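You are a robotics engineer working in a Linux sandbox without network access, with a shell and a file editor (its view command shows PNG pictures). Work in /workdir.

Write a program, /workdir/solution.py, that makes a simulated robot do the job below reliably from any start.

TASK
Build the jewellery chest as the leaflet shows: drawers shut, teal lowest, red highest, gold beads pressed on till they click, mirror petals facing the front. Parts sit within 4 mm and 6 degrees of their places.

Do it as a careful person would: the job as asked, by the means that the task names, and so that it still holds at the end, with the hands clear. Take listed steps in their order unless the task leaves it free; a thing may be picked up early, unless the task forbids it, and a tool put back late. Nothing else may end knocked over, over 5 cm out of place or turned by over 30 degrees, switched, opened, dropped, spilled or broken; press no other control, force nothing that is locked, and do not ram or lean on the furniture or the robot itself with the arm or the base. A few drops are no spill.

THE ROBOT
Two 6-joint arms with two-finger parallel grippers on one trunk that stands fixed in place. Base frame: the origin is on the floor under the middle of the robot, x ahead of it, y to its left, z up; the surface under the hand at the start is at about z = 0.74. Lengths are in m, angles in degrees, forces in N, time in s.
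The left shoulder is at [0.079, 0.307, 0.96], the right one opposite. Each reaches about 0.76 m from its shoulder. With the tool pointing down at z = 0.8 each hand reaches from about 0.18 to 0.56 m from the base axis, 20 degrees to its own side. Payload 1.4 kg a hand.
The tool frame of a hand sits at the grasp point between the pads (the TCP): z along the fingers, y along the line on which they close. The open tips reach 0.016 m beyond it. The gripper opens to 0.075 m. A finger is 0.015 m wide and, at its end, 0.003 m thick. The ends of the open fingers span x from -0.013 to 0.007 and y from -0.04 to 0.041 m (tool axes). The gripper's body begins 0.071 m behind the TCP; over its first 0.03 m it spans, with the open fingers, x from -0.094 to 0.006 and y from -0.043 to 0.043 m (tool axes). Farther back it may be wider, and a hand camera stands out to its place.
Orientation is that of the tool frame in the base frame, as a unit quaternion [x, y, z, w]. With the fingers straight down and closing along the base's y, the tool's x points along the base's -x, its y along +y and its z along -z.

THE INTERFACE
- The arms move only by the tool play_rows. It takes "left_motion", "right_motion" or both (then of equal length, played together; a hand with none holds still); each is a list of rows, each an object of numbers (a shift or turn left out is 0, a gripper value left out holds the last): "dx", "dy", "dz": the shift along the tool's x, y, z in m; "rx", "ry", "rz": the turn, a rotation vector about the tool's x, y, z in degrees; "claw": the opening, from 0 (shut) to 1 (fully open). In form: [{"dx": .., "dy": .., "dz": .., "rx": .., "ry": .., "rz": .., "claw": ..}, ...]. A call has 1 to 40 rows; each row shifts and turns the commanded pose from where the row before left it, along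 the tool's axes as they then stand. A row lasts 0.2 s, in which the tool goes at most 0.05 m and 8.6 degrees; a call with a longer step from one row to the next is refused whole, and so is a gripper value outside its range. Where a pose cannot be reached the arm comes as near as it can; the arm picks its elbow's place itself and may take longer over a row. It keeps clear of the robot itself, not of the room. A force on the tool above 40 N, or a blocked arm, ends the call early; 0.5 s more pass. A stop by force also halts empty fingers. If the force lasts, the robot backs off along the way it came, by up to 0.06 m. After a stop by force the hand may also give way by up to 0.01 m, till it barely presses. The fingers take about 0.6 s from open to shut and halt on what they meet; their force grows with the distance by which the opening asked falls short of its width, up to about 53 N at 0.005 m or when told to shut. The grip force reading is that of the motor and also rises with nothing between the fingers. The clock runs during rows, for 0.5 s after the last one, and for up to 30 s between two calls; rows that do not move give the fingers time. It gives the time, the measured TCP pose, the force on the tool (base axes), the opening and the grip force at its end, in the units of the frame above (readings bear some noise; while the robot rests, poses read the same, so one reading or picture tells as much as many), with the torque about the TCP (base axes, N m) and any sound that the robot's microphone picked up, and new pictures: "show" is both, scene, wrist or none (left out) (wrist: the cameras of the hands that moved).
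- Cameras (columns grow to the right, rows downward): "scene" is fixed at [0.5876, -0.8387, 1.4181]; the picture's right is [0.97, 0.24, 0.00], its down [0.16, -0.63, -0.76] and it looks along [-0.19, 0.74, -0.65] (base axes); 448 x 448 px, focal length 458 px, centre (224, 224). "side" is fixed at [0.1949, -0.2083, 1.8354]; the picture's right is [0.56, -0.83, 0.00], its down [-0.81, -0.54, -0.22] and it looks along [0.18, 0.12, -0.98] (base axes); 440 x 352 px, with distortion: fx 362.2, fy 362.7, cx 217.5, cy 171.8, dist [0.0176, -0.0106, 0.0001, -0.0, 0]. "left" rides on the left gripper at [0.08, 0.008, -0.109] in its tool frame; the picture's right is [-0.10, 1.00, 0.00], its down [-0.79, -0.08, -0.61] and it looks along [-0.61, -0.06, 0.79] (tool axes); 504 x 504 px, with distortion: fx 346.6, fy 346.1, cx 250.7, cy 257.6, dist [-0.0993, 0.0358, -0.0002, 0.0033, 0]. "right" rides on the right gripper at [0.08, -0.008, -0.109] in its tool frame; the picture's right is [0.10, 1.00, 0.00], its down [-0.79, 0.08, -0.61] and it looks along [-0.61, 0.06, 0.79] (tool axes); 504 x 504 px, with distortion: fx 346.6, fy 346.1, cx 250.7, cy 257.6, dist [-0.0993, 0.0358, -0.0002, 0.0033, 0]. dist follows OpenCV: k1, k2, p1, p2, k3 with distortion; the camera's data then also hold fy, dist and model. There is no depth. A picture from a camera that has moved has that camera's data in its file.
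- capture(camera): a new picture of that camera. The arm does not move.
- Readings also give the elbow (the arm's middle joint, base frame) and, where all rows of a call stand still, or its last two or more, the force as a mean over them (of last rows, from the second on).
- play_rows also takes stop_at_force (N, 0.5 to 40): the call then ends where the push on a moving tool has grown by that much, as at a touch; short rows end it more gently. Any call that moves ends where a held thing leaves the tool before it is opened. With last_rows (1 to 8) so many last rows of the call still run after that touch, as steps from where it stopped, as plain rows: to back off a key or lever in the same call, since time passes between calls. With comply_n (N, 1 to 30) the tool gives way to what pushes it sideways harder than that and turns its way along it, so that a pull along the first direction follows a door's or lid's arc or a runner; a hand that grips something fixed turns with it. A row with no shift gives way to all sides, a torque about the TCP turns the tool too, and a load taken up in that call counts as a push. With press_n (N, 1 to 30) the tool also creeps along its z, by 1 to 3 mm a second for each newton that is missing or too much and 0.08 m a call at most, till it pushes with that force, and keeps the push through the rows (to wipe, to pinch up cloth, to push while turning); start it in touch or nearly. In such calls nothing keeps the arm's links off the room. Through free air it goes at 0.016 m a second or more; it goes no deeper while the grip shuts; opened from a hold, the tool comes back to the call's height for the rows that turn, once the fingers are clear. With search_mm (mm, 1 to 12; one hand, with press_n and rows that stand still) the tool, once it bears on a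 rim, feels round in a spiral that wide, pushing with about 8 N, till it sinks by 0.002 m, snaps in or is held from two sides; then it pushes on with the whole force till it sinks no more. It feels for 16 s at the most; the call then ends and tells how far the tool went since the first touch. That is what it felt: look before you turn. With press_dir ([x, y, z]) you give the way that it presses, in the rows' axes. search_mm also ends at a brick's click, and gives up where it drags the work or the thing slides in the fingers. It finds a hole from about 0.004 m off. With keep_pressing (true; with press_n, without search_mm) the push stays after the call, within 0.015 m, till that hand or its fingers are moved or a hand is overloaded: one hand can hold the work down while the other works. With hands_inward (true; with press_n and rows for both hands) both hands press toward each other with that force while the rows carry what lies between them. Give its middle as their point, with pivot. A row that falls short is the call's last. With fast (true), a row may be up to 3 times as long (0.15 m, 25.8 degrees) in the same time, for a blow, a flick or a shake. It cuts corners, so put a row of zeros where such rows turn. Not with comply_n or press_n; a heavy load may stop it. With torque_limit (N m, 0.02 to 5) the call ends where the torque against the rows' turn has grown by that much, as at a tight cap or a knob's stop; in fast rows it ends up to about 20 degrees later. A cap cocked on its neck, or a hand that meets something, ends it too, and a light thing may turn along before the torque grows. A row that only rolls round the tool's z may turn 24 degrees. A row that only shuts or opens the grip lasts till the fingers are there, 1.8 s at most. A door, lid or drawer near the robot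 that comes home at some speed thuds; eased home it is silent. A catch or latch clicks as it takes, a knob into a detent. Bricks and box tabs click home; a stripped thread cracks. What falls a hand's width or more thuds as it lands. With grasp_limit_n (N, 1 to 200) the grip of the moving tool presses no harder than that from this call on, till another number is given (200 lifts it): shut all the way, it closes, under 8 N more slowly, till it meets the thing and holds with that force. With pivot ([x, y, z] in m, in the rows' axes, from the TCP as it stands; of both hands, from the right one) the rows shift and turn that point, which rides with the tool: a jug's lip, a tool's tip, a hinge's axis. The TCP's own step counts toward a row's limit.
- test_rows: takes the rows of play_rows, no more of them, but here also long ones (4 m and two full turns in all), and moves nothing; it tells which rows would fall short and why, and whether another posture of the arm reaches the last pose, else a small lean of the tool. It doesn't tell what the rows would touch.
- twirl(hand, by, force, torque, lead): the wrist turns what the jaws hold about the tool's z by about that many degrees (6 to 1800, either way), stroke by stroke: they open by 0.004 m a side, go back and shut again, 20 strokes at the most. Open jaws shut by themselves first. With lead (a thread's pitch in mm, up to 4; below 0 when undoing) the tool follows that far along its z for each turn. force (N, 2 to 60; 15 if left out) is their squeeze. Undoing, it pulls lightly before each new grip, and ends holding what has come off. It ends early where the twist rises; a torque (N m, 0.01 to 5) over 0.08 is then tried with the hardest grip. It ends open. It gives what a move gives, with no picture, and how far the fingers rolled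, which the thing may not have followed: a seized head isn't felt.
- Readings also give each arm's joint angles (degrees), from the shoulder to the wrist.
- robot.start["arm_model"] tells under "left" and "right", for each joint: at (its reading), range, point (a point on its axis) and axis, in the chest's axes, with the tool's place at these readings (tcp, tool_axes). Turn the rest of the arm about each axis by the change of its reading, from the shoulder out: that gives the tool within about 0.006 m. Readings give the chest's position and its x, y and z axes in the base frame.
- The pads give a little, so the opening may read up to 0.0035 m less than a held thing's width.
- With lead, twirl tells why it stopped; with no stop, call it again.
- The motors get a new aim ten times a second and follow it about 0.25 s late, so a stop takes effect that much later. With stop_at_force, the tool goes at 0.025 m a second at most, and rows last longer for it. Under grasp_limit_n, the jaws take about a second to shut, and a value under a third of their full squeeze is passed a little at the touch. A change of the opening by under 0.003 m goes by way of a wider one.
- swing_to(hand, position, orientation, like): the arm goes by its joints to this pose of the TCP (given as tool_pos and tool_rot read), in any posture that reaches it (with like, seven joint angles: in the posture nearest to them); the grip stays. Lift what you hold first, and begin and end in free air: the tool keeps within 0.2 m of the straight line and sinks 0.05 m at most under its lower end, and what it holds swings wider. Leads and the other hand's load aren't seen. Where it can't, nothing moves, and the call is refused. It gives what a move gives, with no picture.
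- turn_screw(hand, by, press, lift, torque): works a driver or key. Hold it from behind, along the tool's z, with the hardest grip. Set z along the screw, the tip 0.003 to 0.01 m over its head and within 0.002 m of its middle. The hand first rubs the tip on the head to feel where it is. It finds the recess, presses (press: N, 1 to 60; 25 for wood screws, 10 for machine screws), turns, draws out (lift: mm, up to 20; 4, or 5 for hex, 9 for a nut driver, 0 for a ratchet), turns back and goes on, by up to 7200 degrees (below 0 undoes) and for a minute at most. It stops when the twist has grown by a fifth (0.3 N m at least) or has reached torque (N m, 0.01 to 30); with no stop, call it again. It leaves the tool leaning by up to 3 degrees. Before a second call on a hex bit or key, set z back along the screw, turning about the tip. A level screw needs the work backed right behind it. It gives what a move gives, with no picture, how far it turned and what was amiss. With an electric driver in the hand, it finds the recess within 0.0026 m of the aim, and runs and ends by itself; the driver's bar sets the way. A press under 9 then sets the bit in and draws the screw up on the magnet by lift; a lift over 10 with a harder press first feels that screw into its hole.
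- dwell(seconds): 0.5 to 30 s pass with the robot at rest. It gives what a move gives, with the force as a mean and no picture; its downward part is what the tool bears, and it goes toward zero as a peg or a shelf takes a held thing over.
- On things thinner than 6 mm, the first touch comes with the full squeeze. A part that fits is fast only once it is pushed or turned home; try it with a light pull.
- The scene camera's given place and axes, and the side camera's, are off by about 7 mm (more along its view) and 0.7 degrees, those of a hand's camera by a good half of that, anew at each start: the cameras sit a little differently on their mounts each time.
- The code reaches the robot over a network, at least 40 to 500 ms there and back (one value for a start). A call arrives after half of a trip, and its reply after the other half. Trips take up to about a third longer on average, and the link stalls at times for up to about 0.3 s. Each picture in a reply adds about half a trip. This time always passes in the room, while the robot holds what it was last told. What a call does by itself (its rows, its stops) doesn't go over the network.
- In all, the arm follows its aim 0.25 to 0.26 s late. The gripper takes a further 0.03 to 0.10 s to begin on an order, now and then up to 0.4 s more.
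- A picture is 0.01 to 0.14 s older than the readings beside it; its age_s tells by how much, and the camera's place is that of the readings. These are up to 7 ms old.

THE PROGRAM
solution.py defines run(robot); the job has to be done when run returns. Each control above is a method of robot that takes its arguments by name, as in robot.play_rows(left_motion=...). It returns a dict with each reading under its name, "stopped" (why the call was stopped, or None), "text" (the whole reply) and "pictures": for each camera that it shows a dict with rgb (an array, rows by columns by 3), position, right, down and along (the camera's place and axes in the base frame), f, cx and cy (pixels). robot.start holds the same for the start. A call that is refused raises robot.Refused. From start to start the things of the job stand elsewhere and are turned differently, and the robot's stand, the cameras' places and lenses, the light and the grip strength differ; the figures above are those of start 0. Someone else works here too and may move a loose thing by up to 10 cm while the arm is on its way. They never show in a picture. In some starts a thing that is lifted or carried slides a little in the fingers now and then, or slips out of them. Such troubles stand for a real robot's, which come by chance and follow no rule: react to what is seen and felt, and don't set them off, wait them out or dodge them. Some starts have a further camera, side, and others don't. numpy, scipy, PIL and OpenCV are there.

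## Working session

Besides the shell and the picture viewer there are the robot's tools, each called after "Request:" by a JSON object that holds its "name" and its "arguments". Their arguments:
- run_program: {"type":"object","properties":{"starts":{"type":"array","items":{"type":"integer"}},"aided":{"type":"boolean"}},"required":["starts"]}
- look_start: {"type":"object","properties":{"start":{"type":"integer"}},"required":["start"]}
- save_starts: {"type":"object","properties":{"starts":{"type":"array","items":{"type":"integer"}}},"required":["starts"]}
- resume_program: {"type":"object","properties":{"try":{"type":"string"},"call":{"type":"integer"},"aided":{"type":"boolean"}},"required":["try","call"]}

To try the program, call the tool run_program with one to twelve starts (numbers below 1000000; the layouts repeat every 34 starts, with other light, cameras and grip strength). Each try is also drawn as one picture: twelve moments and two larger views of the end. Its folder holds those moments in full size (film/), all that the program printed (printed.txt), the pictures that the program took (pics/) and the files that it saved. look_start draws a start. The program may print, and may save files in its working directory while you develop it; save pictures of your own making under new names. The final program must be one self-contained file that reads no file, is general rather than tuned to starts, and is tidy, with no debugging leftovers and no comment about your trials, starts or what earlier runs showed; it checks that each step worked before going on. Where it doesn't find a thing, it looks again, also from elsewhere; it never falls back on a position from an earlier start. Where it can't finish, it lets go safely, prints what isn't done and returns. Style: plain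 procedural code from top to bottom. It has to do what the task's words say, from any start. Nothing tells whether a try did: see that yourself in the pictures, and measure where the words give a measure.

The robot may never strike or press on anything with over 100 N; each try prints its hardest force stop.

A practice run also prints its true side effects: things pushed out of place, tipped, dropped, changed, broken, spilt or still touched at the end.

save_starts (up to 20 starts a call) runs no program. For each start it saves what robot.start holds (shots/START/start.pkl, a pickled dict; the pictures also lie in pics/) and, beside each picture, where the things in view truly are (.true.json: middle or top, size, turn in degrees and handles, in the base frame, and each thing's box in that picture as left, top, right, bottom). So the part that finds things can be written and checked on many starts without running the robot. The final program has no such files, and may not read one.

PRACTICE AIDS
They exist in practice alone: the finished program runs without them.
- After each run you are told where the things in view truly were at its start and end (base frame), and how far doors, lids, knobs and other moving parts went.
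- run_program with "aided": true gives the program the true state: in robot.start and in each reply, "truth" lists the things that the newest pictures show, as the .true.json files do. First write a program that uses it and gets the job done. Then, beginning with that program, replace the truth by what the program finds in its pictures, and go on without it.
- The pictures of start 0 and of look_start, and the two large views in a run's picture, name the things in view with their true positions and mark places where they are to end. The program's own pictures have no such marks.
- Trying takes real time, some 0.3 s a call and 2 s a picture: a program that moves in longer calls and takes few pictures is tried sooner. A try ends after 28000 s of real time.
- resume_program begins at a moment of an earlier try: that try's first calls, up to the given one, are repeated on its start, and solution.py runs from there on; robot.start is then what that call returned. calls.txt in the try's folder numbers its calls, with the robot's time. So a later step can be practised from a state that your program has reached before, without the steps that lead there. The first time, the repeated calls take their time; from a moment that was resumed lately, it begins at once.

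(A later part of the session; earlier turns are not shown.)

```bash
cd /workdir && wc -l src/*.py && cat src/m_run.py
```

```text
    86 src/a_geom.py
   127 src/b_arm.py
   122 src/c_view.py
   106 src/d_shape.py
    86 src/e_parts.py
   279 src/f_move.py
   150 src/g_look.py
   129 src/h_fit.py
   154 src/i_find.py
    36 src/j_survey.py
   181 src/k_plan.py
   482 src/l_act.py
    87 src/m_run.py
  2025 total


# ---------------------------------------------------------------- the leaflet's steps

TRIES = 15


def new_job(goal, way, entry, mouth, on, **more):
    """The part enters the mouth along the way, and is home at the goal after `entry` mm.

    It is aimed at the parts that it goes `on`, which may stand off by their `play`, and checked `against` some.
    It waits `aside` of its way, comes in with a `lift`, is guided from the `throat` on, and let go up to
    `short` of home.  `push` is the spot on it, and the gap between the fingers, for pressing it home, which `tips` the chest
    unless that is held down."""
    return {"goal": goal, "way": way, "entry": entry, "mouth": np.array(mouth, float), "on": on, "against": on,
            "play": (1, 1, 0.3, 0.2, 0.2, 1), "aside": np.zeros(3), "lift": 0, "throat": 4.5, "short": 0,
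            "push": None, "snaps": False, "tips": False, **more}


def leaflet():
    walls = ["plinth", "first side panel", "second side panel", "back panel"]
    jobs = {"first side panel": new_job(part_pose((1.5, 44, 22)), -Z, 15, (1.5, 44, 22), walls[:1]),
            "second side panel": new_job(part_pose((1.5, -44, 22), 180), -Z, 15, (1.5, -44, 22), walls[:2]),
            "back panel": new_job(part_pose((37, 0, 22), -90), -Z, 15, (37, 0, 22), walls[:3], aside=16 * X),
            "top": new_job(part_pose((2.5, 0, 130.5)), -Z, 7, (2.5, 0, 137.5), walls, push=((-8, 0, 11), 0))}
    for k, (colour, short) in enumerate((("teal", 35), ("purple", 35), ("red", 15))):
        jobs[colour + " drawer"] = new_job(part_pose((-36.5, 0, 22 + 36 * k)), X, 66.5, (-36.5, 0, 38 + 36 * k), walls + ["top"],
                                           aside=(8 * X + 10 * Z) * (k < 2), short=short, push=((-5, 0, 16.5), 18), throat=10.5, lift=0.7)
    for k, (name, colour) in enumerate((("first", "teal"), ("second", "purple"), ("third", "red"))):
        jobs[name + " bead"] = new_job(pose((-49, 0, 38.5 + 36 * k), turn(-90 * Y)), X, 9.5, (-51, 0, 38.5 + 36 * k), [colour + " drawer"],
                                       against=walls + ["top"], play=(1.5, 1.2, 0.6, 0.5, 0.5, 1), aside=12 * Z, push=((0, 0, 7.5), 0),
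                                       throat=6.7, snaps=True, tips=k > 0)
    for name, y in (("first short petal", -36.5), ("second short petal", 36.5), ("tall petal", 0)):
        jobs[name] = new_job(part_pose((20.5, y, 152.5), -90), -Z, 10.5, (20.5, y, 152.5), ["top"])
    return jobs


def seat(world, name, job, goal):
    """Checks that a part that was let go is home, and presses it on where it isn't."""
    for count, allowed in enumerate((1.5 if job["push"] else 3.2, 2, 3.2, 3.2)):
        short = inspect(world, name, job, goal)
        if short is not None and short < allowed and (world["snapped"] or not job["snaps"] or allowed > 3):
            world["parts"][name]["pose"] = goal
            return True
        if short is None or count == 3 or not (job["push"] and press(world, name, job)):
            break
    world["parts"][name]["sure"] = False
    return False


def mount(world, name, job):
    """Brings one part to its place, beginning anew from where it is after each mishap."""
    part, world["snapped"] = world["parts"][name], False
    for _ in range(TRIES):
        if not (still_held(world, name) or part["sure"] or find(world, name)):
            return False
        steps = plan(world, name, job)
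        if steps is None:
            if not drag(world, name, job):
                return False
            continue
        part["tried"] += steps
        if (part["holder"] or pick(world, name, steps[0])) and all(hand_over(world, name, step) for step in steps[1:]):
            if "put" not in steps[-1]:
                set_down(world, name, job)
                continue
            goal = pose(job["goal"][:3, 3], steps[-1]["put"][:3, :3])
            if put(world, name, job, goal) and seat(world, name, job, goal):
                return True
    return False


def run(robot):
    world, jobs = new_world(robot), leaflet()
    if survey(world):
        for name in [*STREWN, *jobs]:
            if not world["parts"][name]["sure"]:
                find(world, name)
        for name in list(jobs):
            if not mount(world, name, jobs[name]):
                break
            del jobs[name]
    for hand in HANDS:
        for name in held_by(world, hand):
            set_down(world, name)
        park(world, hand)
    print("Not done: " + ", ".join(jobs) if jobs else "The chest is built.")
```

```bash
cd /workdir && sed -n 1,330p src/l_act.py
```

```text
# ---------------------------------------------------------------- taking hold

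def doubt_at(T, doubt, point):
    """Restates a doubt about nudges of T, in its own axes, for nudges about the point in the outer axes."""
    R = T[:3, :3]
    A = np.hstack([np.vstack([R, 0 * R]), twists(T[None, :3, 3], R.T, point)])
    return A @ doubt @ A.T


def ray_doubt(view, point, across, along):
    """A doubt about a shift of the point, across and along the view's ray to it."""
    ray = unit(point - view["pose"][:3, 3])
    return np.pad(across ** 2 * np.eye(3) + (along ** 2 - across ** 2) * np.outer(ray, ray), (0, 3))


def see_held(world, views, name, slip, astray):
    """Corrects a held part's place in its hand by the views.  Tells whether it showed in them.

    It may have slid and turned on the pads by `slip`, and the hand itself may be `astray` (mm and degrees)."""
    part = world["parts"][name]
    tool, T = tool_at(world["arms"][part["holder"]]), pose_of(world, name)
    sights = [(view, screens_in(world, view, [name])) for view in views]
    if part["kind"] == "bead":
        # A bead's outline tells little of its distance: the first view places it across its ray, the second along that.
        seen, support = fit_bodies(sights[:1], [(part["shape"], T)], ray_doubt(views[0], T[:3, 3], max(1.5, astray), 0.3))
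        for sight in sights[1:]:
            closer, shown = fit_bodies([sight], [(part["shape"], seen)], ray_doubt(views[0], T[:3, 3], 0.5, 2.5))
            seen = closer if shown > 0.5 else seen
    else:
        spread = np.hypot((slip, 0.3, slip, 0.7, slip, 0.7), np.repeat((astray, astray / 3), 3))
        seen, support = fit_bodies(sights, [(part["shape"], T)], doubt_at(tool, np.diag(spread ** 2), T[:3, 3]))
    if support > 0.5:
        part["pose"] = inverse(tool) @ seen
    return support > 0.5


def still_held(world, name):
    """Whether the fingers still close on the part.  If not, it has to be looked for below them."""
    part = world["parts"][name]
    if part["holder"] and abs(world["arms"][part["holder"]]["gap"] - part["gap"]) > max(1.5, 0.25 * part["gap"]):
        part.update(pose=pose(pose_of(world, name)[:3, 3] * (1, 1, 0)), holder=None, known=False, sure=False, fallen=True)
    return part["holder"] is not None


def relax(world, hand):
    """Takes the load off the arm."""
    arm = world["arms"][hand]
    play(world, hand, paced(arm, np.array([arm["aim"], arm["q"] + arm["bias"]]), 20))


def let_go(world, hand, opening, sidestep=0):
    """Opens the fingers and draws them back, and by the sidestep away from the camera's side."""
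    relax(world, hand)
    for name in held_by(world, hand):
        world["parts"][name].update(pose=pose_of(world, name), holder=None)
    set_claw(world, hand, opening)
    glide(world, hand, tool_at(world["arms"][hand]) @ BACK_OFF @ pose(-sidestep * X))


def grip(world, name, step, opening):
    """Closes in on the part and shuts the fingers, which centre it.  Tells whether it is between them."""
    hand, part, arm = step["hand"], world["parts"][name], world["arms"][step["hand"]]
    T, broad = pose_of(world, name) @ step["grasp"], part["kind"] in ("side", "back", "top")
    # On a drawer's wall the fingers keep away from its front till the last moment, lest they drag it.
    sidestep = 5 * (step["width"] < 4)
    if arrive(world, hand, T @ pose(-sidestep * X), T[:3, 2], 14, 2 if broad and step["width"] < 25 else 1.2):
        if sidestep:
            glide(world, hand, T)
        # Where there is little to pinch, the fingers are first laid on the board, or on the shoulders beside a tab.
        elif apply(T, 16 * Z)[2] < 3.6 and part["kind"] != "bead":
            glide(world, hand, shifted(T, -5 * Z))
        elif broad and step["width"] > 25 and step["grasp"][2, 3] > 50:
            glide(world, hand, shifted(T, -4 * pose_of(world, name)[:3, 2]))
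        miss = difference(inverse(tool_at(arm)) @ T, np.eye(4)) * (1, 0, 1, 0, 1, 0)
        set_claw(world, hand, 0)
        if max(step["width"] - 4, 1) < arm["gap"] < step["width"] + 3:
            part.update(pose=nudged(np.eye(4), miss) @ inverse(step["grasp"]), holder=hand, gap=arm["gap"])
            return True
    let_go(world, hand, opening, sidestep)
    return False


def close_up(world, hand, T, opening):
    """Brings the open hand to a pose from which it can close in on T, and takes a picture there."""
    arm, ready = world["arms"][hand], T @ BACK_OFF
    if travel(world, hand, joints_to(arm, ready), opening) and arrive(world, hand, ready @ pose(6 * Z), T[:3, 2], 6, 3):
        return look(world, hand)
    return None


def pick(world, name, step):
    hand, part, arm = step["hand"], world["parts"][name], world["arms"][step["hand"]]
    part["pose"], T = step["pick"], step["pick"] @ step["grasp"]
    q = joints_to(arm, np.stack([T @ BACK_OFF, T]))
    opening = opening_at(arm, q, step["width"], obstacles(world, [name]))[0]
    view = make_way(world, hand, q) and close_up(world, hand, T, opening)
    doubt = spread_doubt(part, 1.5, 0.7, 2 if part["kind"] == "top" else 0.7, 1.5) * (1 + 2 * part["fallen"])
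    seen, support, share = refit(world, view, name, doubt) if view else (None, 0, 1)
    # A part that others hide from here is taken where it was seen last.
    if support > (0.57 if part["kind"] == "top" else 0.5) or (share < 0.05 and view["placed"]):
        part["pose"] = seen
        if grip(world, name, step, opening):
            return glide(world, hand, shifted(tool_at(arm), step["out"])) and still_held(world, name)
    part["sure"] = False
    return False


def plannable(world, name, job, T):
    """Whether the part could be taken to its goal if it lay at T."""
    part = {**world["parts"][name], "pose": T, "holder": None, "fallen": True, "tried": []}
    steps = plan({**world, "parts": {**world["parts"], name: part}}, name, job)
    return steps is not None and "put" in steps[-1]


def set_down(world, name, job=None):
    """Lays a held part on a free patch of the board, as upright as the hand allows and so that the job can go on from there."""
    part, chance, count = world["parts"][name], world["chance"], 40000
    hand, arm, shape = part["holder"], world["arms"][part["holder"]], part["shape"]
    R = hand_turns(chance, (-100, 100), (-40, 90), (-115, 115), count)
    laid = pose(chance.uniform((-160, -370, 0), (60, 370, 0), (count, 3)), R @ part["pose"][:3, :3])
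    laid[:, 2, 3] = 1.5 - apply(laid, shape["corners"])[..., 2].min(1)
    ups = (np.array(resting_poses(shape))[:, None] @ spins_of(part["kind"]))[..., 2, :3].reshape(-1, 3)
    up, T = ups[(laid[:, 2, :3] @ ups.T).argmax(1)], laid @ inverse(part["pose"])
    leaning = (laid[:, :3, :3] @ up[..., None])[..., 0]
    tilt = np.degrees(np.arccos(np.minimum(leaning[:, 2:], 1))) * unit(cross(leaning, Z) + 1e-9)
    q = joints_to(arm, np.stack([shifted(T, 35 * Z), T, T @ BACK_OFF]))
    cost = posture_cost(arm, q) + length(tilt) / 3 - 8 * up[:, 2] + np.abs(laid[:, 0, 3] + 80) / 100
    cost[skin_of(hand_bodies(T, arm["gap"] + 14), 12)[..., 2].min(1) < 1.5] = np.inf
    others, choices = part_bodies(world, [name]), []
    for i in [i for i in np.argsort(cost)[:600] if cost[i] < np.inf]:
        if (len(choices) < 6 and room(arm, q[:2, i], arm["gap"], others, [(shape, part["pose"])]).min() > 25
                and room(arm, q[:, i], arm["gap"] + 14, obstacles(world, [name])).min() > 1.2):
            landed = nudged(laid[i], np.r_[0, 0, 0, tilt[i]])
            choices.append(i)
            if job is None or plannable(world, name, job, shifted(landed, -apply(landed, shape["corners"])[:, 2].min() * Z)):
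                choices = [i] + choices
                break
    for i in choices[:3]:
        if make_way(world, hand, q[:, i]) and travel(world, hand, q[0, i]):
            arrive(world, hand, shifted(T[i], 8 * Z), -Z, 8, 2)
            glide(world, hand, T[i])
            break
    let_go(world, hand, arm["gap"] + 14)
    part.update(sure=False, fallen=True, tried=[])


def drag(world, name, job):
    """Draws a part that cannot be pinched where it lies into the open, under the shut fingertips."""
    part, chance, bodies = world["parts"][name], world["chance"], obstacles(world, [name])
    shape, shifts = part["shape"], chance.uniform(-100, 100, (200, 3)) * (1, 1, 0)
    moved = apply(part["pose"], shape["skin"][::5]) + np.linspace(0, 1, 8)[:, None, None, None] * shifts[:, None]
    spare = clearance(moved, part_bodies(world, [name]), 70).min(-1)
    free = (spare > np.minimum(spare[0], 3) - 0.7).all(0) & (np.abs(moved[-1, ..., :2] - BOARD_MIDDLE) < BOARD_HALF).all((1, 2))
    shifts = shifts[free][np.argsort(-spare[-1, free])]
    shifts = sorted(shifts[:10], key=lambda shift: not plannable(world, name, job, shifted(part["pose"], shift))) + list(shifts[10:30])
    spots = apply(part["pose"], shape["faces"][shape["faces"][:, 1] @ part["pose"][2, :3] > 0.85, 0])
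    spots = spots[np.argsort(length(spots - apply(part["pose"], centre_of(shape))) - 3 * spots[:, 2])[:25]]
    for shift in shifts if len(spots) else []:
        T = pose(chance.choice(spots, 600), hand_turns(chance, (-130, 130), (-20, 40), (-20, 20), 600)) @ pose(-16 * Z)
        for hand, arm in world["arms"].items():
            q = joints_to(arm, shifted(T, np.array([30 * Z, 2 * Z, 2 * Z + shift / 2, 2 * Z + shift, 30 * Z + shift])[:, None]))
            cost = posture_cost(arm, q) + length(T[:, :3, 3] + 16 * T[:, :3, 2] - spots[0]) / 10
            for i in [i for i in np.argsort(cost)[:25] if cost[i] < np.inf]:
                if room(arm, q[:, i], 0, bodies).min() > 3 and make_way(world, hand, q[:, i]) and travel(world, hand, q[0, i], 0):
                    arrive(world, hand, shifted(T[i], 12 * Z), -Z, 8, 2)
                    bias, arm["bias"] = arm["bias"], arm["bias"] + joints_to(arm, shifted(T[i], -12 * Z)) - joints_to(arm, T[i])
                    done = glide(world, hand, T[i]) and glide(world, hand, shifted(T[i], shift), 6)
                    arm["bias"] = bias
                    glide(world, hand, shifted(tool_at(arm), 35 * Z))
                    part.update(pose=shifted(part["pose"], shift * done), sure=False, fallen=True)
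                    return True
    return False


def look_aslant(world, hand, T):
    """A picture of what the fingers would pinch at T, from one side."""
    arm, swings = world["arms"][hand], world["chance"].uniform((-55, -25, -25), (55, 25, 25), (300, 3))
    q = joints_to(arm, T @ pose(R=turn(swings)) @ pose(-Z * world["chance"].uniform(55, 100, (300, 1))))
    cost = posture_cost(arm, q[None]) + np.abs(np.abs(swings[:, 0]) - 40) / 4 + length(swings[:, 1:]) / 20
    for i in np.argsort(cost)[:40]:
        if cost[i] < 9 and free_room(world, hand, q[[i]], 75)[0] > 22:
            return look(world, hand) if travel(world, hand, q[i], 75) else None
    return None


def hand_over(world, name, step):
    """The taker looks at the part from the side, then from where it closes in."""
    taker, giver = step["hand"], world["arms"][OTHER[step["hand"]]]
    if not (make_way(world, giver["name"], step["meeting"][None]) and travel(world, giver["name"], step["meeting"]) and still_held(world, name)):
        return False
    view = look_aslant(world, taker, pose_of(world, name) @ step["grasp"])
    seen = view and still_held(world, name) and see_held(world, [view], name, 5, 1.5)
    view = still_held(world, name) and close_up(world, taker, pose_of(world, name) @ step["grasp"], step["width"] + 26)
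    if not (view and still_held(world, name) and (see_held(world, [view], name, 1 if seen else 4, 1.8) or seen)):
        return False
    width = giver["gap"]
    if not grip(world, name, step, step["width"] + 26):
        return False
    let_go(world, giver["name"], width + 22)
    return still_held(world, name)


# ---------------------------------------------------------------- fitting parts together

def anchor(world, view, names, play):
    """Moves the view so that these parts show where they are taken to stand.  Tells whether they showed."""
    bodies = [(world["parts"][name]["shape"], world["parts"][name]["pose"]) for name in names]
    T = bodies[0][1]
    doubt = np.diag(play) ** 2 + doubt_at(pose(view["pose"][:3, 3]), view["doubt"], T[:3, 3])
    seen, support = fit_bodies([(view, screens_in(world, view, names))], bodies, doubt)
    if support > 0.45:
        place_view(world, view, T @ inverse(seen) @ view["pose"])
    return support > 0.45


def sight_peg(world, view, job):
    """Moves the view across its ray so that the peg for a bead shows just where it is taken to be."""
    T = pose_of(world, job["on"][0])
    seen, support = fit_bodies([(view, screens_in(world, view, job["on"]))], [(PEG, T)], ray_doubt(view, job["mouth"], 1.3, 0))
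    if support > 0.5:
        place_view(world, view, T @ inverse(seen) @ view["pose"])


def take_aim(world, name, job, goal):
    """Measures the held part against its place, with its own hand's camera and with the other one.

    The other hand looks from two sides if the first does not see the place, and stays to watch if it is out of the way."""
    part = world["parts"][name]
    hand, arm, other = part["holder"], world["arms"][part["holder"]], world["arms"][OTHER[part["holder"]]]
    targets = [outline_near(world, names, job["mouth"]) for names in ([name], job["on"])]
    # A bead shows only between the fingers; other parts are seen best face on.
    own, wishes = look(world, hand), {"athwart": job["way"] / 2, "along": tool_at(arm)[:3, 0 if job["snaps"] else 1]}
    anchored = anchor(world, own, job["on"], job["play"])
    if anchored and job["snaps"]:
        sight_peg(world, own, job)
    views, watch = [own] if anchored else [], None
    for _ in range(3):
        if len(views) < 2:
            watch = look_at(world, OTHER[hand], targets, steep=35, distance=180, wanted=28, **wishes)
            if watch and anchor(world, watch, job["on"], job["play"]):
                views.append(watch)
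                wishes = {"athwart": 1.3 * unit(job["mouth"] - watch["pose"][:3, 3])}
    seen = views and still_held(world, name) and see_held(world, views, name, 2.5 * len(views), 0.7 if anchored else 2.5)
    T = goal @ inverse(part["pose"]) if seen else tool_at(arm)
    q = joints_to(arm, np.stack([T, T @ BACK_OFF, shifted(T, -job["entry"] * job["way"])]))
    stays = watch and min(room(arm, q, arm["gap"] + 22, arm_bodies(other)).min() - 5, leeway(arm, q, other, other["q"]).min()) > 12
    world["watcher"] = OTHER[hand] if stays else None
    return (stays or park(world, OTHER[hand])) and seen


def rub(world, hand, way, ease):
    """Moves the command once round a small circle about the way, rocking the tool, and eases the push by so many mm."""
    arm = world["arms"][hand]
    radii = turn(np.arange(0, 361, 45)[:, None] * way) @ np.roll(way, 1)
    steps = np.vstack([np.c_[4 * radii, 0.8 * cross(way, radii)], np.zeros(6)]) - np.r_[ease * way, 0, 0, 0]
    play(world, hand, arm["aim"] + joints_to(arm, nudged(tool_at(arm), steps)) - joints_to(arm, tool_at(arm)))


def peck(world, name, job, goal, count):
    """Sets the part lightly against its place and rubs it about there, each time a little elsewhere, till it enters.

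    Tells whether it did."""
    part, way, lift = world["parts"][name], job["way"], job["lift"] * Z
    hand, touching = part["holder"], shifted(goal, lift - job["entry"] * way)
    tip, path = apply(inverse(touching), job["mouth"]), np.array([3 * lift - 6 * way, 0 * way, min(job["throat"] + 3.5, job["entry"]) * way])
    for spread in 0.6 * np.arange(count):
        corners = shifted(touching, path + spread * cross(way, world["chance"].normal(size=3))) @ inverse(part["pose"])
        if not (arrive(world, hand, corners[0], -unit(path[0]), 8, 1) and creep(world, hand, corners) and still_held(world, name)):
            break
        # Rubbing would slide a bead off the tip of its peg.
        if (apply(pose_of(world, name), tip) - job["mouth"]) @ way < job["throat"] and not job["snaps"]:
            rub(world, hand, way, -3)
        reached = apply(pose_of(world, name), tip) - job["mouth"]
        if world["snapped"] or reached @ way > job["throat"]:
            return world["snapped"] or length(cross(reached, way)) < (3 if job["snaps"] else 4.5)
    return world["snapped"]


def thrust(world, hand, way):
    return -(world["reply"][hand + "_contact_force"] @ way)


def shove(world, hand, way, distance, most=10):
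    """Pushes the tool so far along the way, leading it by up to `most` mm and steering it back onto its line.

    It stops at a snap, and well short of the force that would slide the board."""
    arm = world["arms"][hand]
    start, steer, lead, gone, snapped = tool_at(arm), np.zeros(6), 5.0, 0.0, world["snapped"]
    for _ in range(60):
        on_line = shifted(start, gone * way)
        steer = np.clip(steer + 0.4 * (joints_to(arm, on_line) - arm["q"]), -4, 4)
        along = joints_to(arm, shifted(on_line, way)) - joints_to(arm, on_line)
        aim = joints_to(arm, on_line) + lead * along + FRICTION * np.sign(along) + arm["bias"] + steer
        played = play(world, hand, paced(arm, np.array([arm["aim"], aim]), 12))
        before, gone = gone, (tool_at(arm) - start)[:3, 3] @ way
        hard = lead >= most or (lead > 5 and thrust(world, hand, way) > 10)
        if not played or world["snapped"] > snapped or gone > distance or (hard and gone < before + 0.7):
            break
        lead = min(lead + 3.5 * (not hard), most) if gone < before + 2 else max(lead - 1, 5)
    return gone


def steady(world, hand, pushing):
    """Leans this hand's shut fingers on the top, so that the other hand does not tip the chest as it pushes on to a pose.

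    Tells whether it does."""
    arm, other = world["arms"][hand], world["arms"][OTHER[hand]]
    pushed = joints_to(other, pushing)
    bodies = arm_bodies(other) + arm_bodies(other, pushed)
    spots = apply(pose_of(world, "top"), world["chance"].uniform((-30, -45, 13), (-10, 45, 13), (30000, 3)))
    T = pose(spots, hand_turns(world["chance"], (-100, 100), (0, 80), (-115, 115), len(spots))) @ pose(-16 * Z)
    q = joints_to(arm, np.stack([shifted(T, 30 * Z), T]))
    cost = posture_cost(arm, q) + 3 * np.arccos(-T[:, 2, 2]) + length(q[0] - arm["q"]) / 100
    usable = np.nonzero(cost < np.inf)[0][:800]
    crowded = 45 - room(arm, q[1, usable], 0, bodies, enough=45, stride=5) if len(usable) else 0
    for i in usable[np.argsort(cost[usable] + crowded / 3)][:60]:
        if min(free_room(world, hand, q[:1, i], 0)[0] - 20, room(arm, q[1:, i], 0, obstacles(world, ["top"]))[0] - 5,
               room(arm, q[1:, i], 0, bodies)[0] - 18, leeway(arm, q[1:, i], other, pushed)[0] - 15) > 0:
            world["watcher"] = None
            set_claw(world, hand, 0)
            if not (travel(world, hand, q[0, i]) and arrive(world, hand, shifted(T[i], 14 * Z), -Z, 8, 3)):
                return False
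            shove(world, hand, -Z, 25, 20)
            return True
    return False


def ease_off(world, hand, steadied):
```

```bash
cd /workdir && sed -n 330,482p src/l_act.py; cat src/e_parts.py
```

```text
def ease_off(world, hand, steadied):
    """Ends a push, and then lifts the other hand if it steadied the chest."""
    relax(world, hand)
    if steadied:
        glide(world, OTHER[hand], shifted(tool_at(world["arms"][OTHER[hand]]), 35 * Z))


def stop_short(world, name, job, goal):
    """How far short of home a part is let go: a drawer where the hand still clears the chest.  None if that is too far out."""
    if not job["short"]:
        return 0
    part, shorts = world["parts"][name], np.arange(15, 39)
    arm = world["arms"][part["holder"]]
    q = joints_to(arm, shifted(goal, -shorts[:, None] * job["way"]) @ inverse(part["pose"]))
    spare = np.minimum(room(arm, q, arm["gap"] + 8, obstacles(world, [name])), joint_margin(arm, q) + 2)
    clear = spare > np.interp(shorts, (25, 35), (5, 2))
    return shorts[clear.argmax()] if clear.any() else None


def drive(world, name, job, goal, short):
    """Pushes a part that has entered on till it is so far short of home, and rubs it free where it sticks.

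    Tells whether it got far enough in to stay there by itself."""
    hand, way = world["parts"][name]["holder"], job["way"]
    for _ in range(3):
        left = (goal - pose_of(world, name))[:3, 3] @ way - short
        if not still_held(world, name) or shove(world, hand, way, left + 2 * (not short)) > left - 2.5:
            break
        rub(world, hand, way, 0)
    return still_held(world, name) and (goal - pose_of(world, name))[:3, 3] @ way < (40 if short else job["entry"] / 2)


def snap_on(world, name, way):
    """Pushes a bead on its peg, and on for as long as that only shuts the drawer.  Tells whether it clicked."""
    hand = world["parts"][name]["holder"]
    for _ in range(4):
        if world["snapped"] or not still_held(world, name) or shove(world, hand, way, 5, 8.5) < 5 or thrust(world, hand, way) > 5:
            break
    return world["snapped"]


def put(world, name, job, goal):
    """Takes the held part to its place and lets it go there.  Tells whether it went in."""
    part, way = world["parts"][name], job["way"]
    hand, arm = part["holder"], world["arms"][part["holder"]]
    hover = shifted(goal, job["aside"] + 4 * job["lift"] * Z - (job["entry"] + HOVER) * way)
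    q, barred = joints_to(arm, np.stack([hover, goal]) @ inverse(part["pose"])), len(arm["barred"])
    if not (make_way(world, hand, q) and travel(world, hand, q[0])):
        return False
    for pecks in (2, 3, 4):
        if len(arm["barred"]) > barred or not still_held(world, name):
            return False
        arrive(world, hand, hover @ inverse(part["pose"]), way, 6, 3)
        if not (still_held(world, name) and take_aim(world, name, job, goal)):
            continue
        short = stop_short(world, name, job, goal)
        if short is None:
            return False
        steadied = job["tips"] and steady(world, OTHER[hand], goal @ inverse(part["pose"]))
        if steadied:
            camera, view = tool_at(arm) @ camera_seat(arm), look(world, hand)
            place_view(world, view, camera)
            sight_peg(world, view, job)
        entered = peck(world, name, job, goal, pecks) and (snap_on(world, name, way) if job["snaps"] else drive(world, name, job, goal, short))
        ease_off(world, hand, steadied)
        if entered:
            q = joints_to(arm, np.stack([tool_at(arm), tool_at(arm) @ BACK_OFF]))
            let_go(world, hand, opening_at(arm, q, arm["gap"], obstacles(world, [name]))[0], 8 * (short > 0))
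            return True
        if part["holder"]:
            glide(world, hand, shifted(tool_at(arm), ((hover - pose_of(world, name))[:3, 3] @ way) * way))
        if job["snaps"]:
            # A bead that is drawn off its peg may draw the drawer out.
            job["play"] = (6,) + job["play"][1:]
    if job["snaps"] and still_held(world, name):
        # A bead that was pressed in vain may have turned in the fingers, which does not show there.
        set_down(world, name, job)
    return False


def pressing_pose(world, name, job, short):
    """The hand that best presses a part home from so far short, and the pose at which that ends."""
    way, bodies, (spot, gap) = job["way"], obstacles(world, [name]), job["push"]
    yaw, pitch = (each.ravel() for each in np.meshgrid(np.arange(-45, 46, 15), np.arange(0, 91, 5)))
    R = hand_turn(yaw, pitch)
    tips = apply(pose(R=R), box((-5, 6.3), (-gap / 2 - 1, gap / 2 + 1), (16,)))
    foremost = R @ (0.5, 0, 16)
    foremost += ((tips @ way).max(1) - foremost @ way)[:, None] * way
    T, best = pose(apply(job["goal"], spot) - foremost, R), (np.inf, None, None)
    for hand, arm in world["arms"].items():
        q = joints_to(arm, np.stack([T, shifted(T, -short * way), shifted(T, -(short + 28) * way)]))
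        cost = posture_cost(arm, q) + np.where(R[:, :, 2] @ way > 0.6, 6 * (1 - R[:, :, 2] @ way), np.inf) + np.abs(yaw) / 15
        for i in [i for i in np.argsort(cost)[:40] if cost[i] < np.inf]:
            total = cost[i] + crowding(room(arm, q[:, i], gap, bodies).min())
            if total < best[0]:
                best = total, hand, T[i]
    return best[1:]


def press(world, name, job):
    """Pushes a part that has entered its place the rest of the way, with the fingertips on a spot of it."""
    part, way, (spot, gap) = world["parts"][name], job["way"], job["push"]
    rest = apply(job["goal"], spot) - apply(part["pose"], spot)
    short, droop = (job["goal"] - part["pose"])[:3, 3] @ way, rest[2] * (rest[2] > 2.5)
    hand, T = pressing_pose(world, name, job, short)
    if hand is None:
        return False
    arm, ready, world["watcher"] = world["arms"][hand], shifted(T, -(short + 17) * way), None
    q = joints_to(arm, np.stack([ready, T]))
    if not (make_way(world, hand, q) and travel(world, hand, q[0], gap)):
        return False
    arrive(world, hand, ready, way, 6, 2)
    look(world, hand)
    if arrive(world, hand, shifted(ready, 12 * way - droop * Z), way, 8, 1.5):
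        steadied = job["tips"] and steady(world, OTHER[hand], T)
        if droop:
            # A drawer that droops jams unless its front is lifted on the way.
            shove(world, hand, unit(way + 0.4 * Z), 2.7 * droop)
        for _ in range(3):
            shove(world, hand, way, (T - tool_at(arm))[:3, 3] @ way + 3 + 3 * job["snaps"])
            left = (T - tool_at(arm))[:3, 3] @ way
            if left < 4:
                break
            rub(world, hand, way, 0)
        part["pose"] = shifted(job["goal"], -np.clip(left, 1, max(short, 1)) * way)
        ease_off(world, hand, steadied)
    glide(world, hand, shifted(tool_at(arm), -min(35, short + 20) * way))
    return True


def inspect(world, name, job, goal):
    """How far short of its goal a part that was let go sits, or None if it does not show on the way there."""
    part, way = world["parts"][name], job["way"]
    part["pose"] = shifted(goal, -max((goal - part["pose"])[:3, 3] @ way, 0) * way)
    # A drawer that stands out may droop.
    droop, out = unit(np.array([0, 0, -0.72, 0, -1, 0])), (job["short"] > 0) * (goal - part["pose"])[0, 3]
    doubt = spread_doubt(part, 0.7, 0.7, 1.2, 1.2) + (out / 9) ** 2 * np.outer(droop, droop)
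    doubt[:3, :3] += 3.5 ** 2 * np.outer(way, way)
    hands = sorted(HANDS, key=lambda hand: length(tool_at(world["arms"][hand])[:3, 3] - job["mouth"]))
    for hand in [None] * bool(world["watcher"]) + hands:
        if hand is None:
            view = look(world, world["watcher"])
        else:
            targets = [outline_near(world, names, job["mouth"]) for names in ([name], job["against"])]
            view = look_at(world, hand, targets, steep=35, athwart=way, along=goal[:3, 1])
        if view and (anchor(world, view, job["against"], job["play"]) or view["placed"]):
            seen, support, _ = refit(world, view, name, doubt)
            miss = difference(seen, goal)
            miss -= np.clip(miss @ droop, 0, out / 3.5) * droop
            if support > 0.45 and length(cross(miss[:3], way)) < 3.5 and length(miss[3:]) < 5.5:
                part["pose"] = seen
                return -miss[:3] @ way
    return None


# ---------------------------------------------------------------- the kit and the hands

def jig_shape():
    arms = (((53, 64), (41, 70)), ((35, 53), (59, 70)))
    return new_shape([("card", box(a * np.array(x), b * np.array(y), (0, 10))) for x, y in arms for a in (-1, 1) for b in (-1, 1)]
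                     + [("card", box((2, 52), (122, 264), (0, 17))), ("card", box((-129, -97), (122, 264), (0, 13)))])


def plinth_shape():
    slots = [((-13.5, 16.5), (41.35, 46.65)), ((-13.5, 16.5), (-46.65, -41.35)), ((34.35, 39.65), (-15, 15))]
    return new_shape([("marble", box((-52, 52), (-58, 58), (0, 22)))], [("slot", box(x, y, (21.95, 22.05))) for x, y in slots])


def tab(half, root, tip):
    """A tab that tapers on all sides towards its tip."""
    return "card", np.vstack([box((-half, half), (-2.4, 2.4), (root, tip + 3 * np.sign(root - tip))),
                              box((1.7 - half, half - 1.7), (-0.5, 0.5), (tip,))])


def panel_shape(half, runners):
    pieces = [("faced", box((-half, half), (-2.5, 2.5), (0, 108.5))), tab(14.5, 0, -15), tab(14.5, 108.5, 115.5)]
    return new_shape(pieces + [("card", box((-31, 31), (-9.5, -2.5), (z - 4, z))) for z in runners])


def top_shape():
    return new_shape([("marble", box((-47, 47), (-55, 55), (0, 11))), ("gold", box((9, 27), (-50, 50), (11, 22)))],
                     [("slot", box((15.25, 20.75), (y - 6.5, y + 6.5), (21.95, 22.05))) for y in (-36.5, 0, 36.5)])


def peg_piece(sides):
    return "card", apply(pose((-5, 0, 16.5), turn(-Y * 90)), lathed([(3, 0), (3.15, 7.1), (2, 8.6)], sides))


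def drawer_shape(colour):
    sides = [np.array([[x, side * y, z] for x, y in ((0, 37), (0, 40), (63, 40), (66.5, 37.5), (66.5, 37)) for z in (0.5, 30.5)])
             for side in (-1, 1)]
    return new_shape([(colour, box((-5, 0), (-45, 45), (0, 33))), ("card", box((63.5, 66.5), (-37, 37), (0.5, 30.5))),
                      ("card", box((0, 63.5), (-37, 37), (0.5, 3.5))), peg_piece(8)] + [("card", side) for side in sides])


def petal_shape(scale):
    outline = scale * np.array([(10, 0), (15, 2.5), (18.5, 6.5), (20.5, 12.5), (21.3, 20), (20.5, 31.5), (18, 41.5),
                                (13.5, 51.5), (7, 61.5), (0.3, 69)])
    return new_shape([("mirror", plate(outline, (-3, 2.5))), tab(6, 0, -10.5)])


def finger_pieces(side, gap=0):
    """From sections of (height, far side, thickness); the side towards the camera is straight."""
    sections = [np.array([[x, side * (y + gap / 2), z] for x in (far, 6.3) for y in (0, thick)])
                for z, far, thick in ((16, -5, 1.6), (-3, -20, 5), (-23, -36, 11), (-42, -58, 20), (-60, -88, 23))]
    return [("hand", np.vstack(pair)) for pair in zip(sections[:-1], sections[1:])]


SHAPES = {
    "jig": jig_shape(), "plinth": plinth_shape(), "side": panel_shape(38, (36, 72)), "back": panel_shape(40.5, ()),
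    "top": top_shape(), "teal": drawer_shape("teal"), "purple": drawer_shape("purple"), "red": drawer_shape("red"),
    "bead": new_shape([("gold", lathed([(7.6, -7.5), (8.85, -6), (8.85, 3.3), (5.8, 7.5)]))],
                      [("slot", lathed([(3.2, -7.55), (3.2, -7.45)]))], step=1.2),
    "tall": petal_shape(1.0), "short": petal_shape(0.66),
}
PEG = new_shape([peg_piece(12)], step=1)
FINGERS = {side: new_shape(finger_pieces(side), step=3.5) for side in (-1, 1)}
PALM = new_shape([("hand", box((-94, 8), (-44, 44), (-82, -60))), ("hand", box((-78, -10), (-33, 33), (-200, -82)))], step=7)
MOUNT = new_shape([("hand", box((-10, 76), (-13, 13), (-124, -112))), ("hand", box((76, 104), (-20, 20), (-130, -101)))], step=6)

FOREARM = new_shape([("hand", np.vstack([box((-35, 30), (-36, 36), (-35, 75)), box((215, 280), (-36, 36), (25, 95))]))], step=9)
WRIST = new_shape([("hand", box((0, 108), (-36, 36), (-35, 92)))], step=8)
TRUNK = new_shape([("hand", box((-200, 100), (-425, 425), (-175, -100))), ("hand", box((-200, 0), (-130, 130), (-300, 800)))]
                  + [("hand", box((-90, 90), (y - 90, y + 90), (-100, 30))) for y in (-300, 300)], step=100)
TABLE = new_shape([("card", box((-230, 500), (-700, 700), (-60, 0))),
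                   ("card", np.vstack([box((122, 390), (-340, 340), (0,)), box((240, 330), (-340, 340), (262,))]))], step=100)

# Where the kit is laid out: kind, place and turn.  Each part is looked for before it is touched.
LAYOUT = {
    "jig": ("jig", (0, 0, 0), 0), "plinth": ("plinth", (0, 0, 0), 0),
    "first side panel": ("side", (27, 135, 17.5), 0), "second side panel": ("side", (27, 193, 17.5), 0),
    "back panel": ("back", (27, 251, 17.5), 0),
    "tall petal": ("tall", (-113, 135, 13), 0), "first short petal": ("short", (-113, 193, 13), 0),
    "second short petal": ("short", (-113, 251, 13), 0),
    "teal drawer": ("teal", (-128, -165, 0), 0), "purple drawer": ("purple", (2, -165, 0), 0), "red drawer": ("red", (2, -295, 0), 0),
}
# The parts that lie about freely, and where the search for them begins.
STREWN = {"top": ("top", (-30, 380, 0), 0), "first bead": ("bead", (-108, -265, 7.5), 0),
          "second bead": ("bead", (-108, -315, 7.5), 0), "third bead": ("bead", (-108, -365, 7.5), 0)}
```

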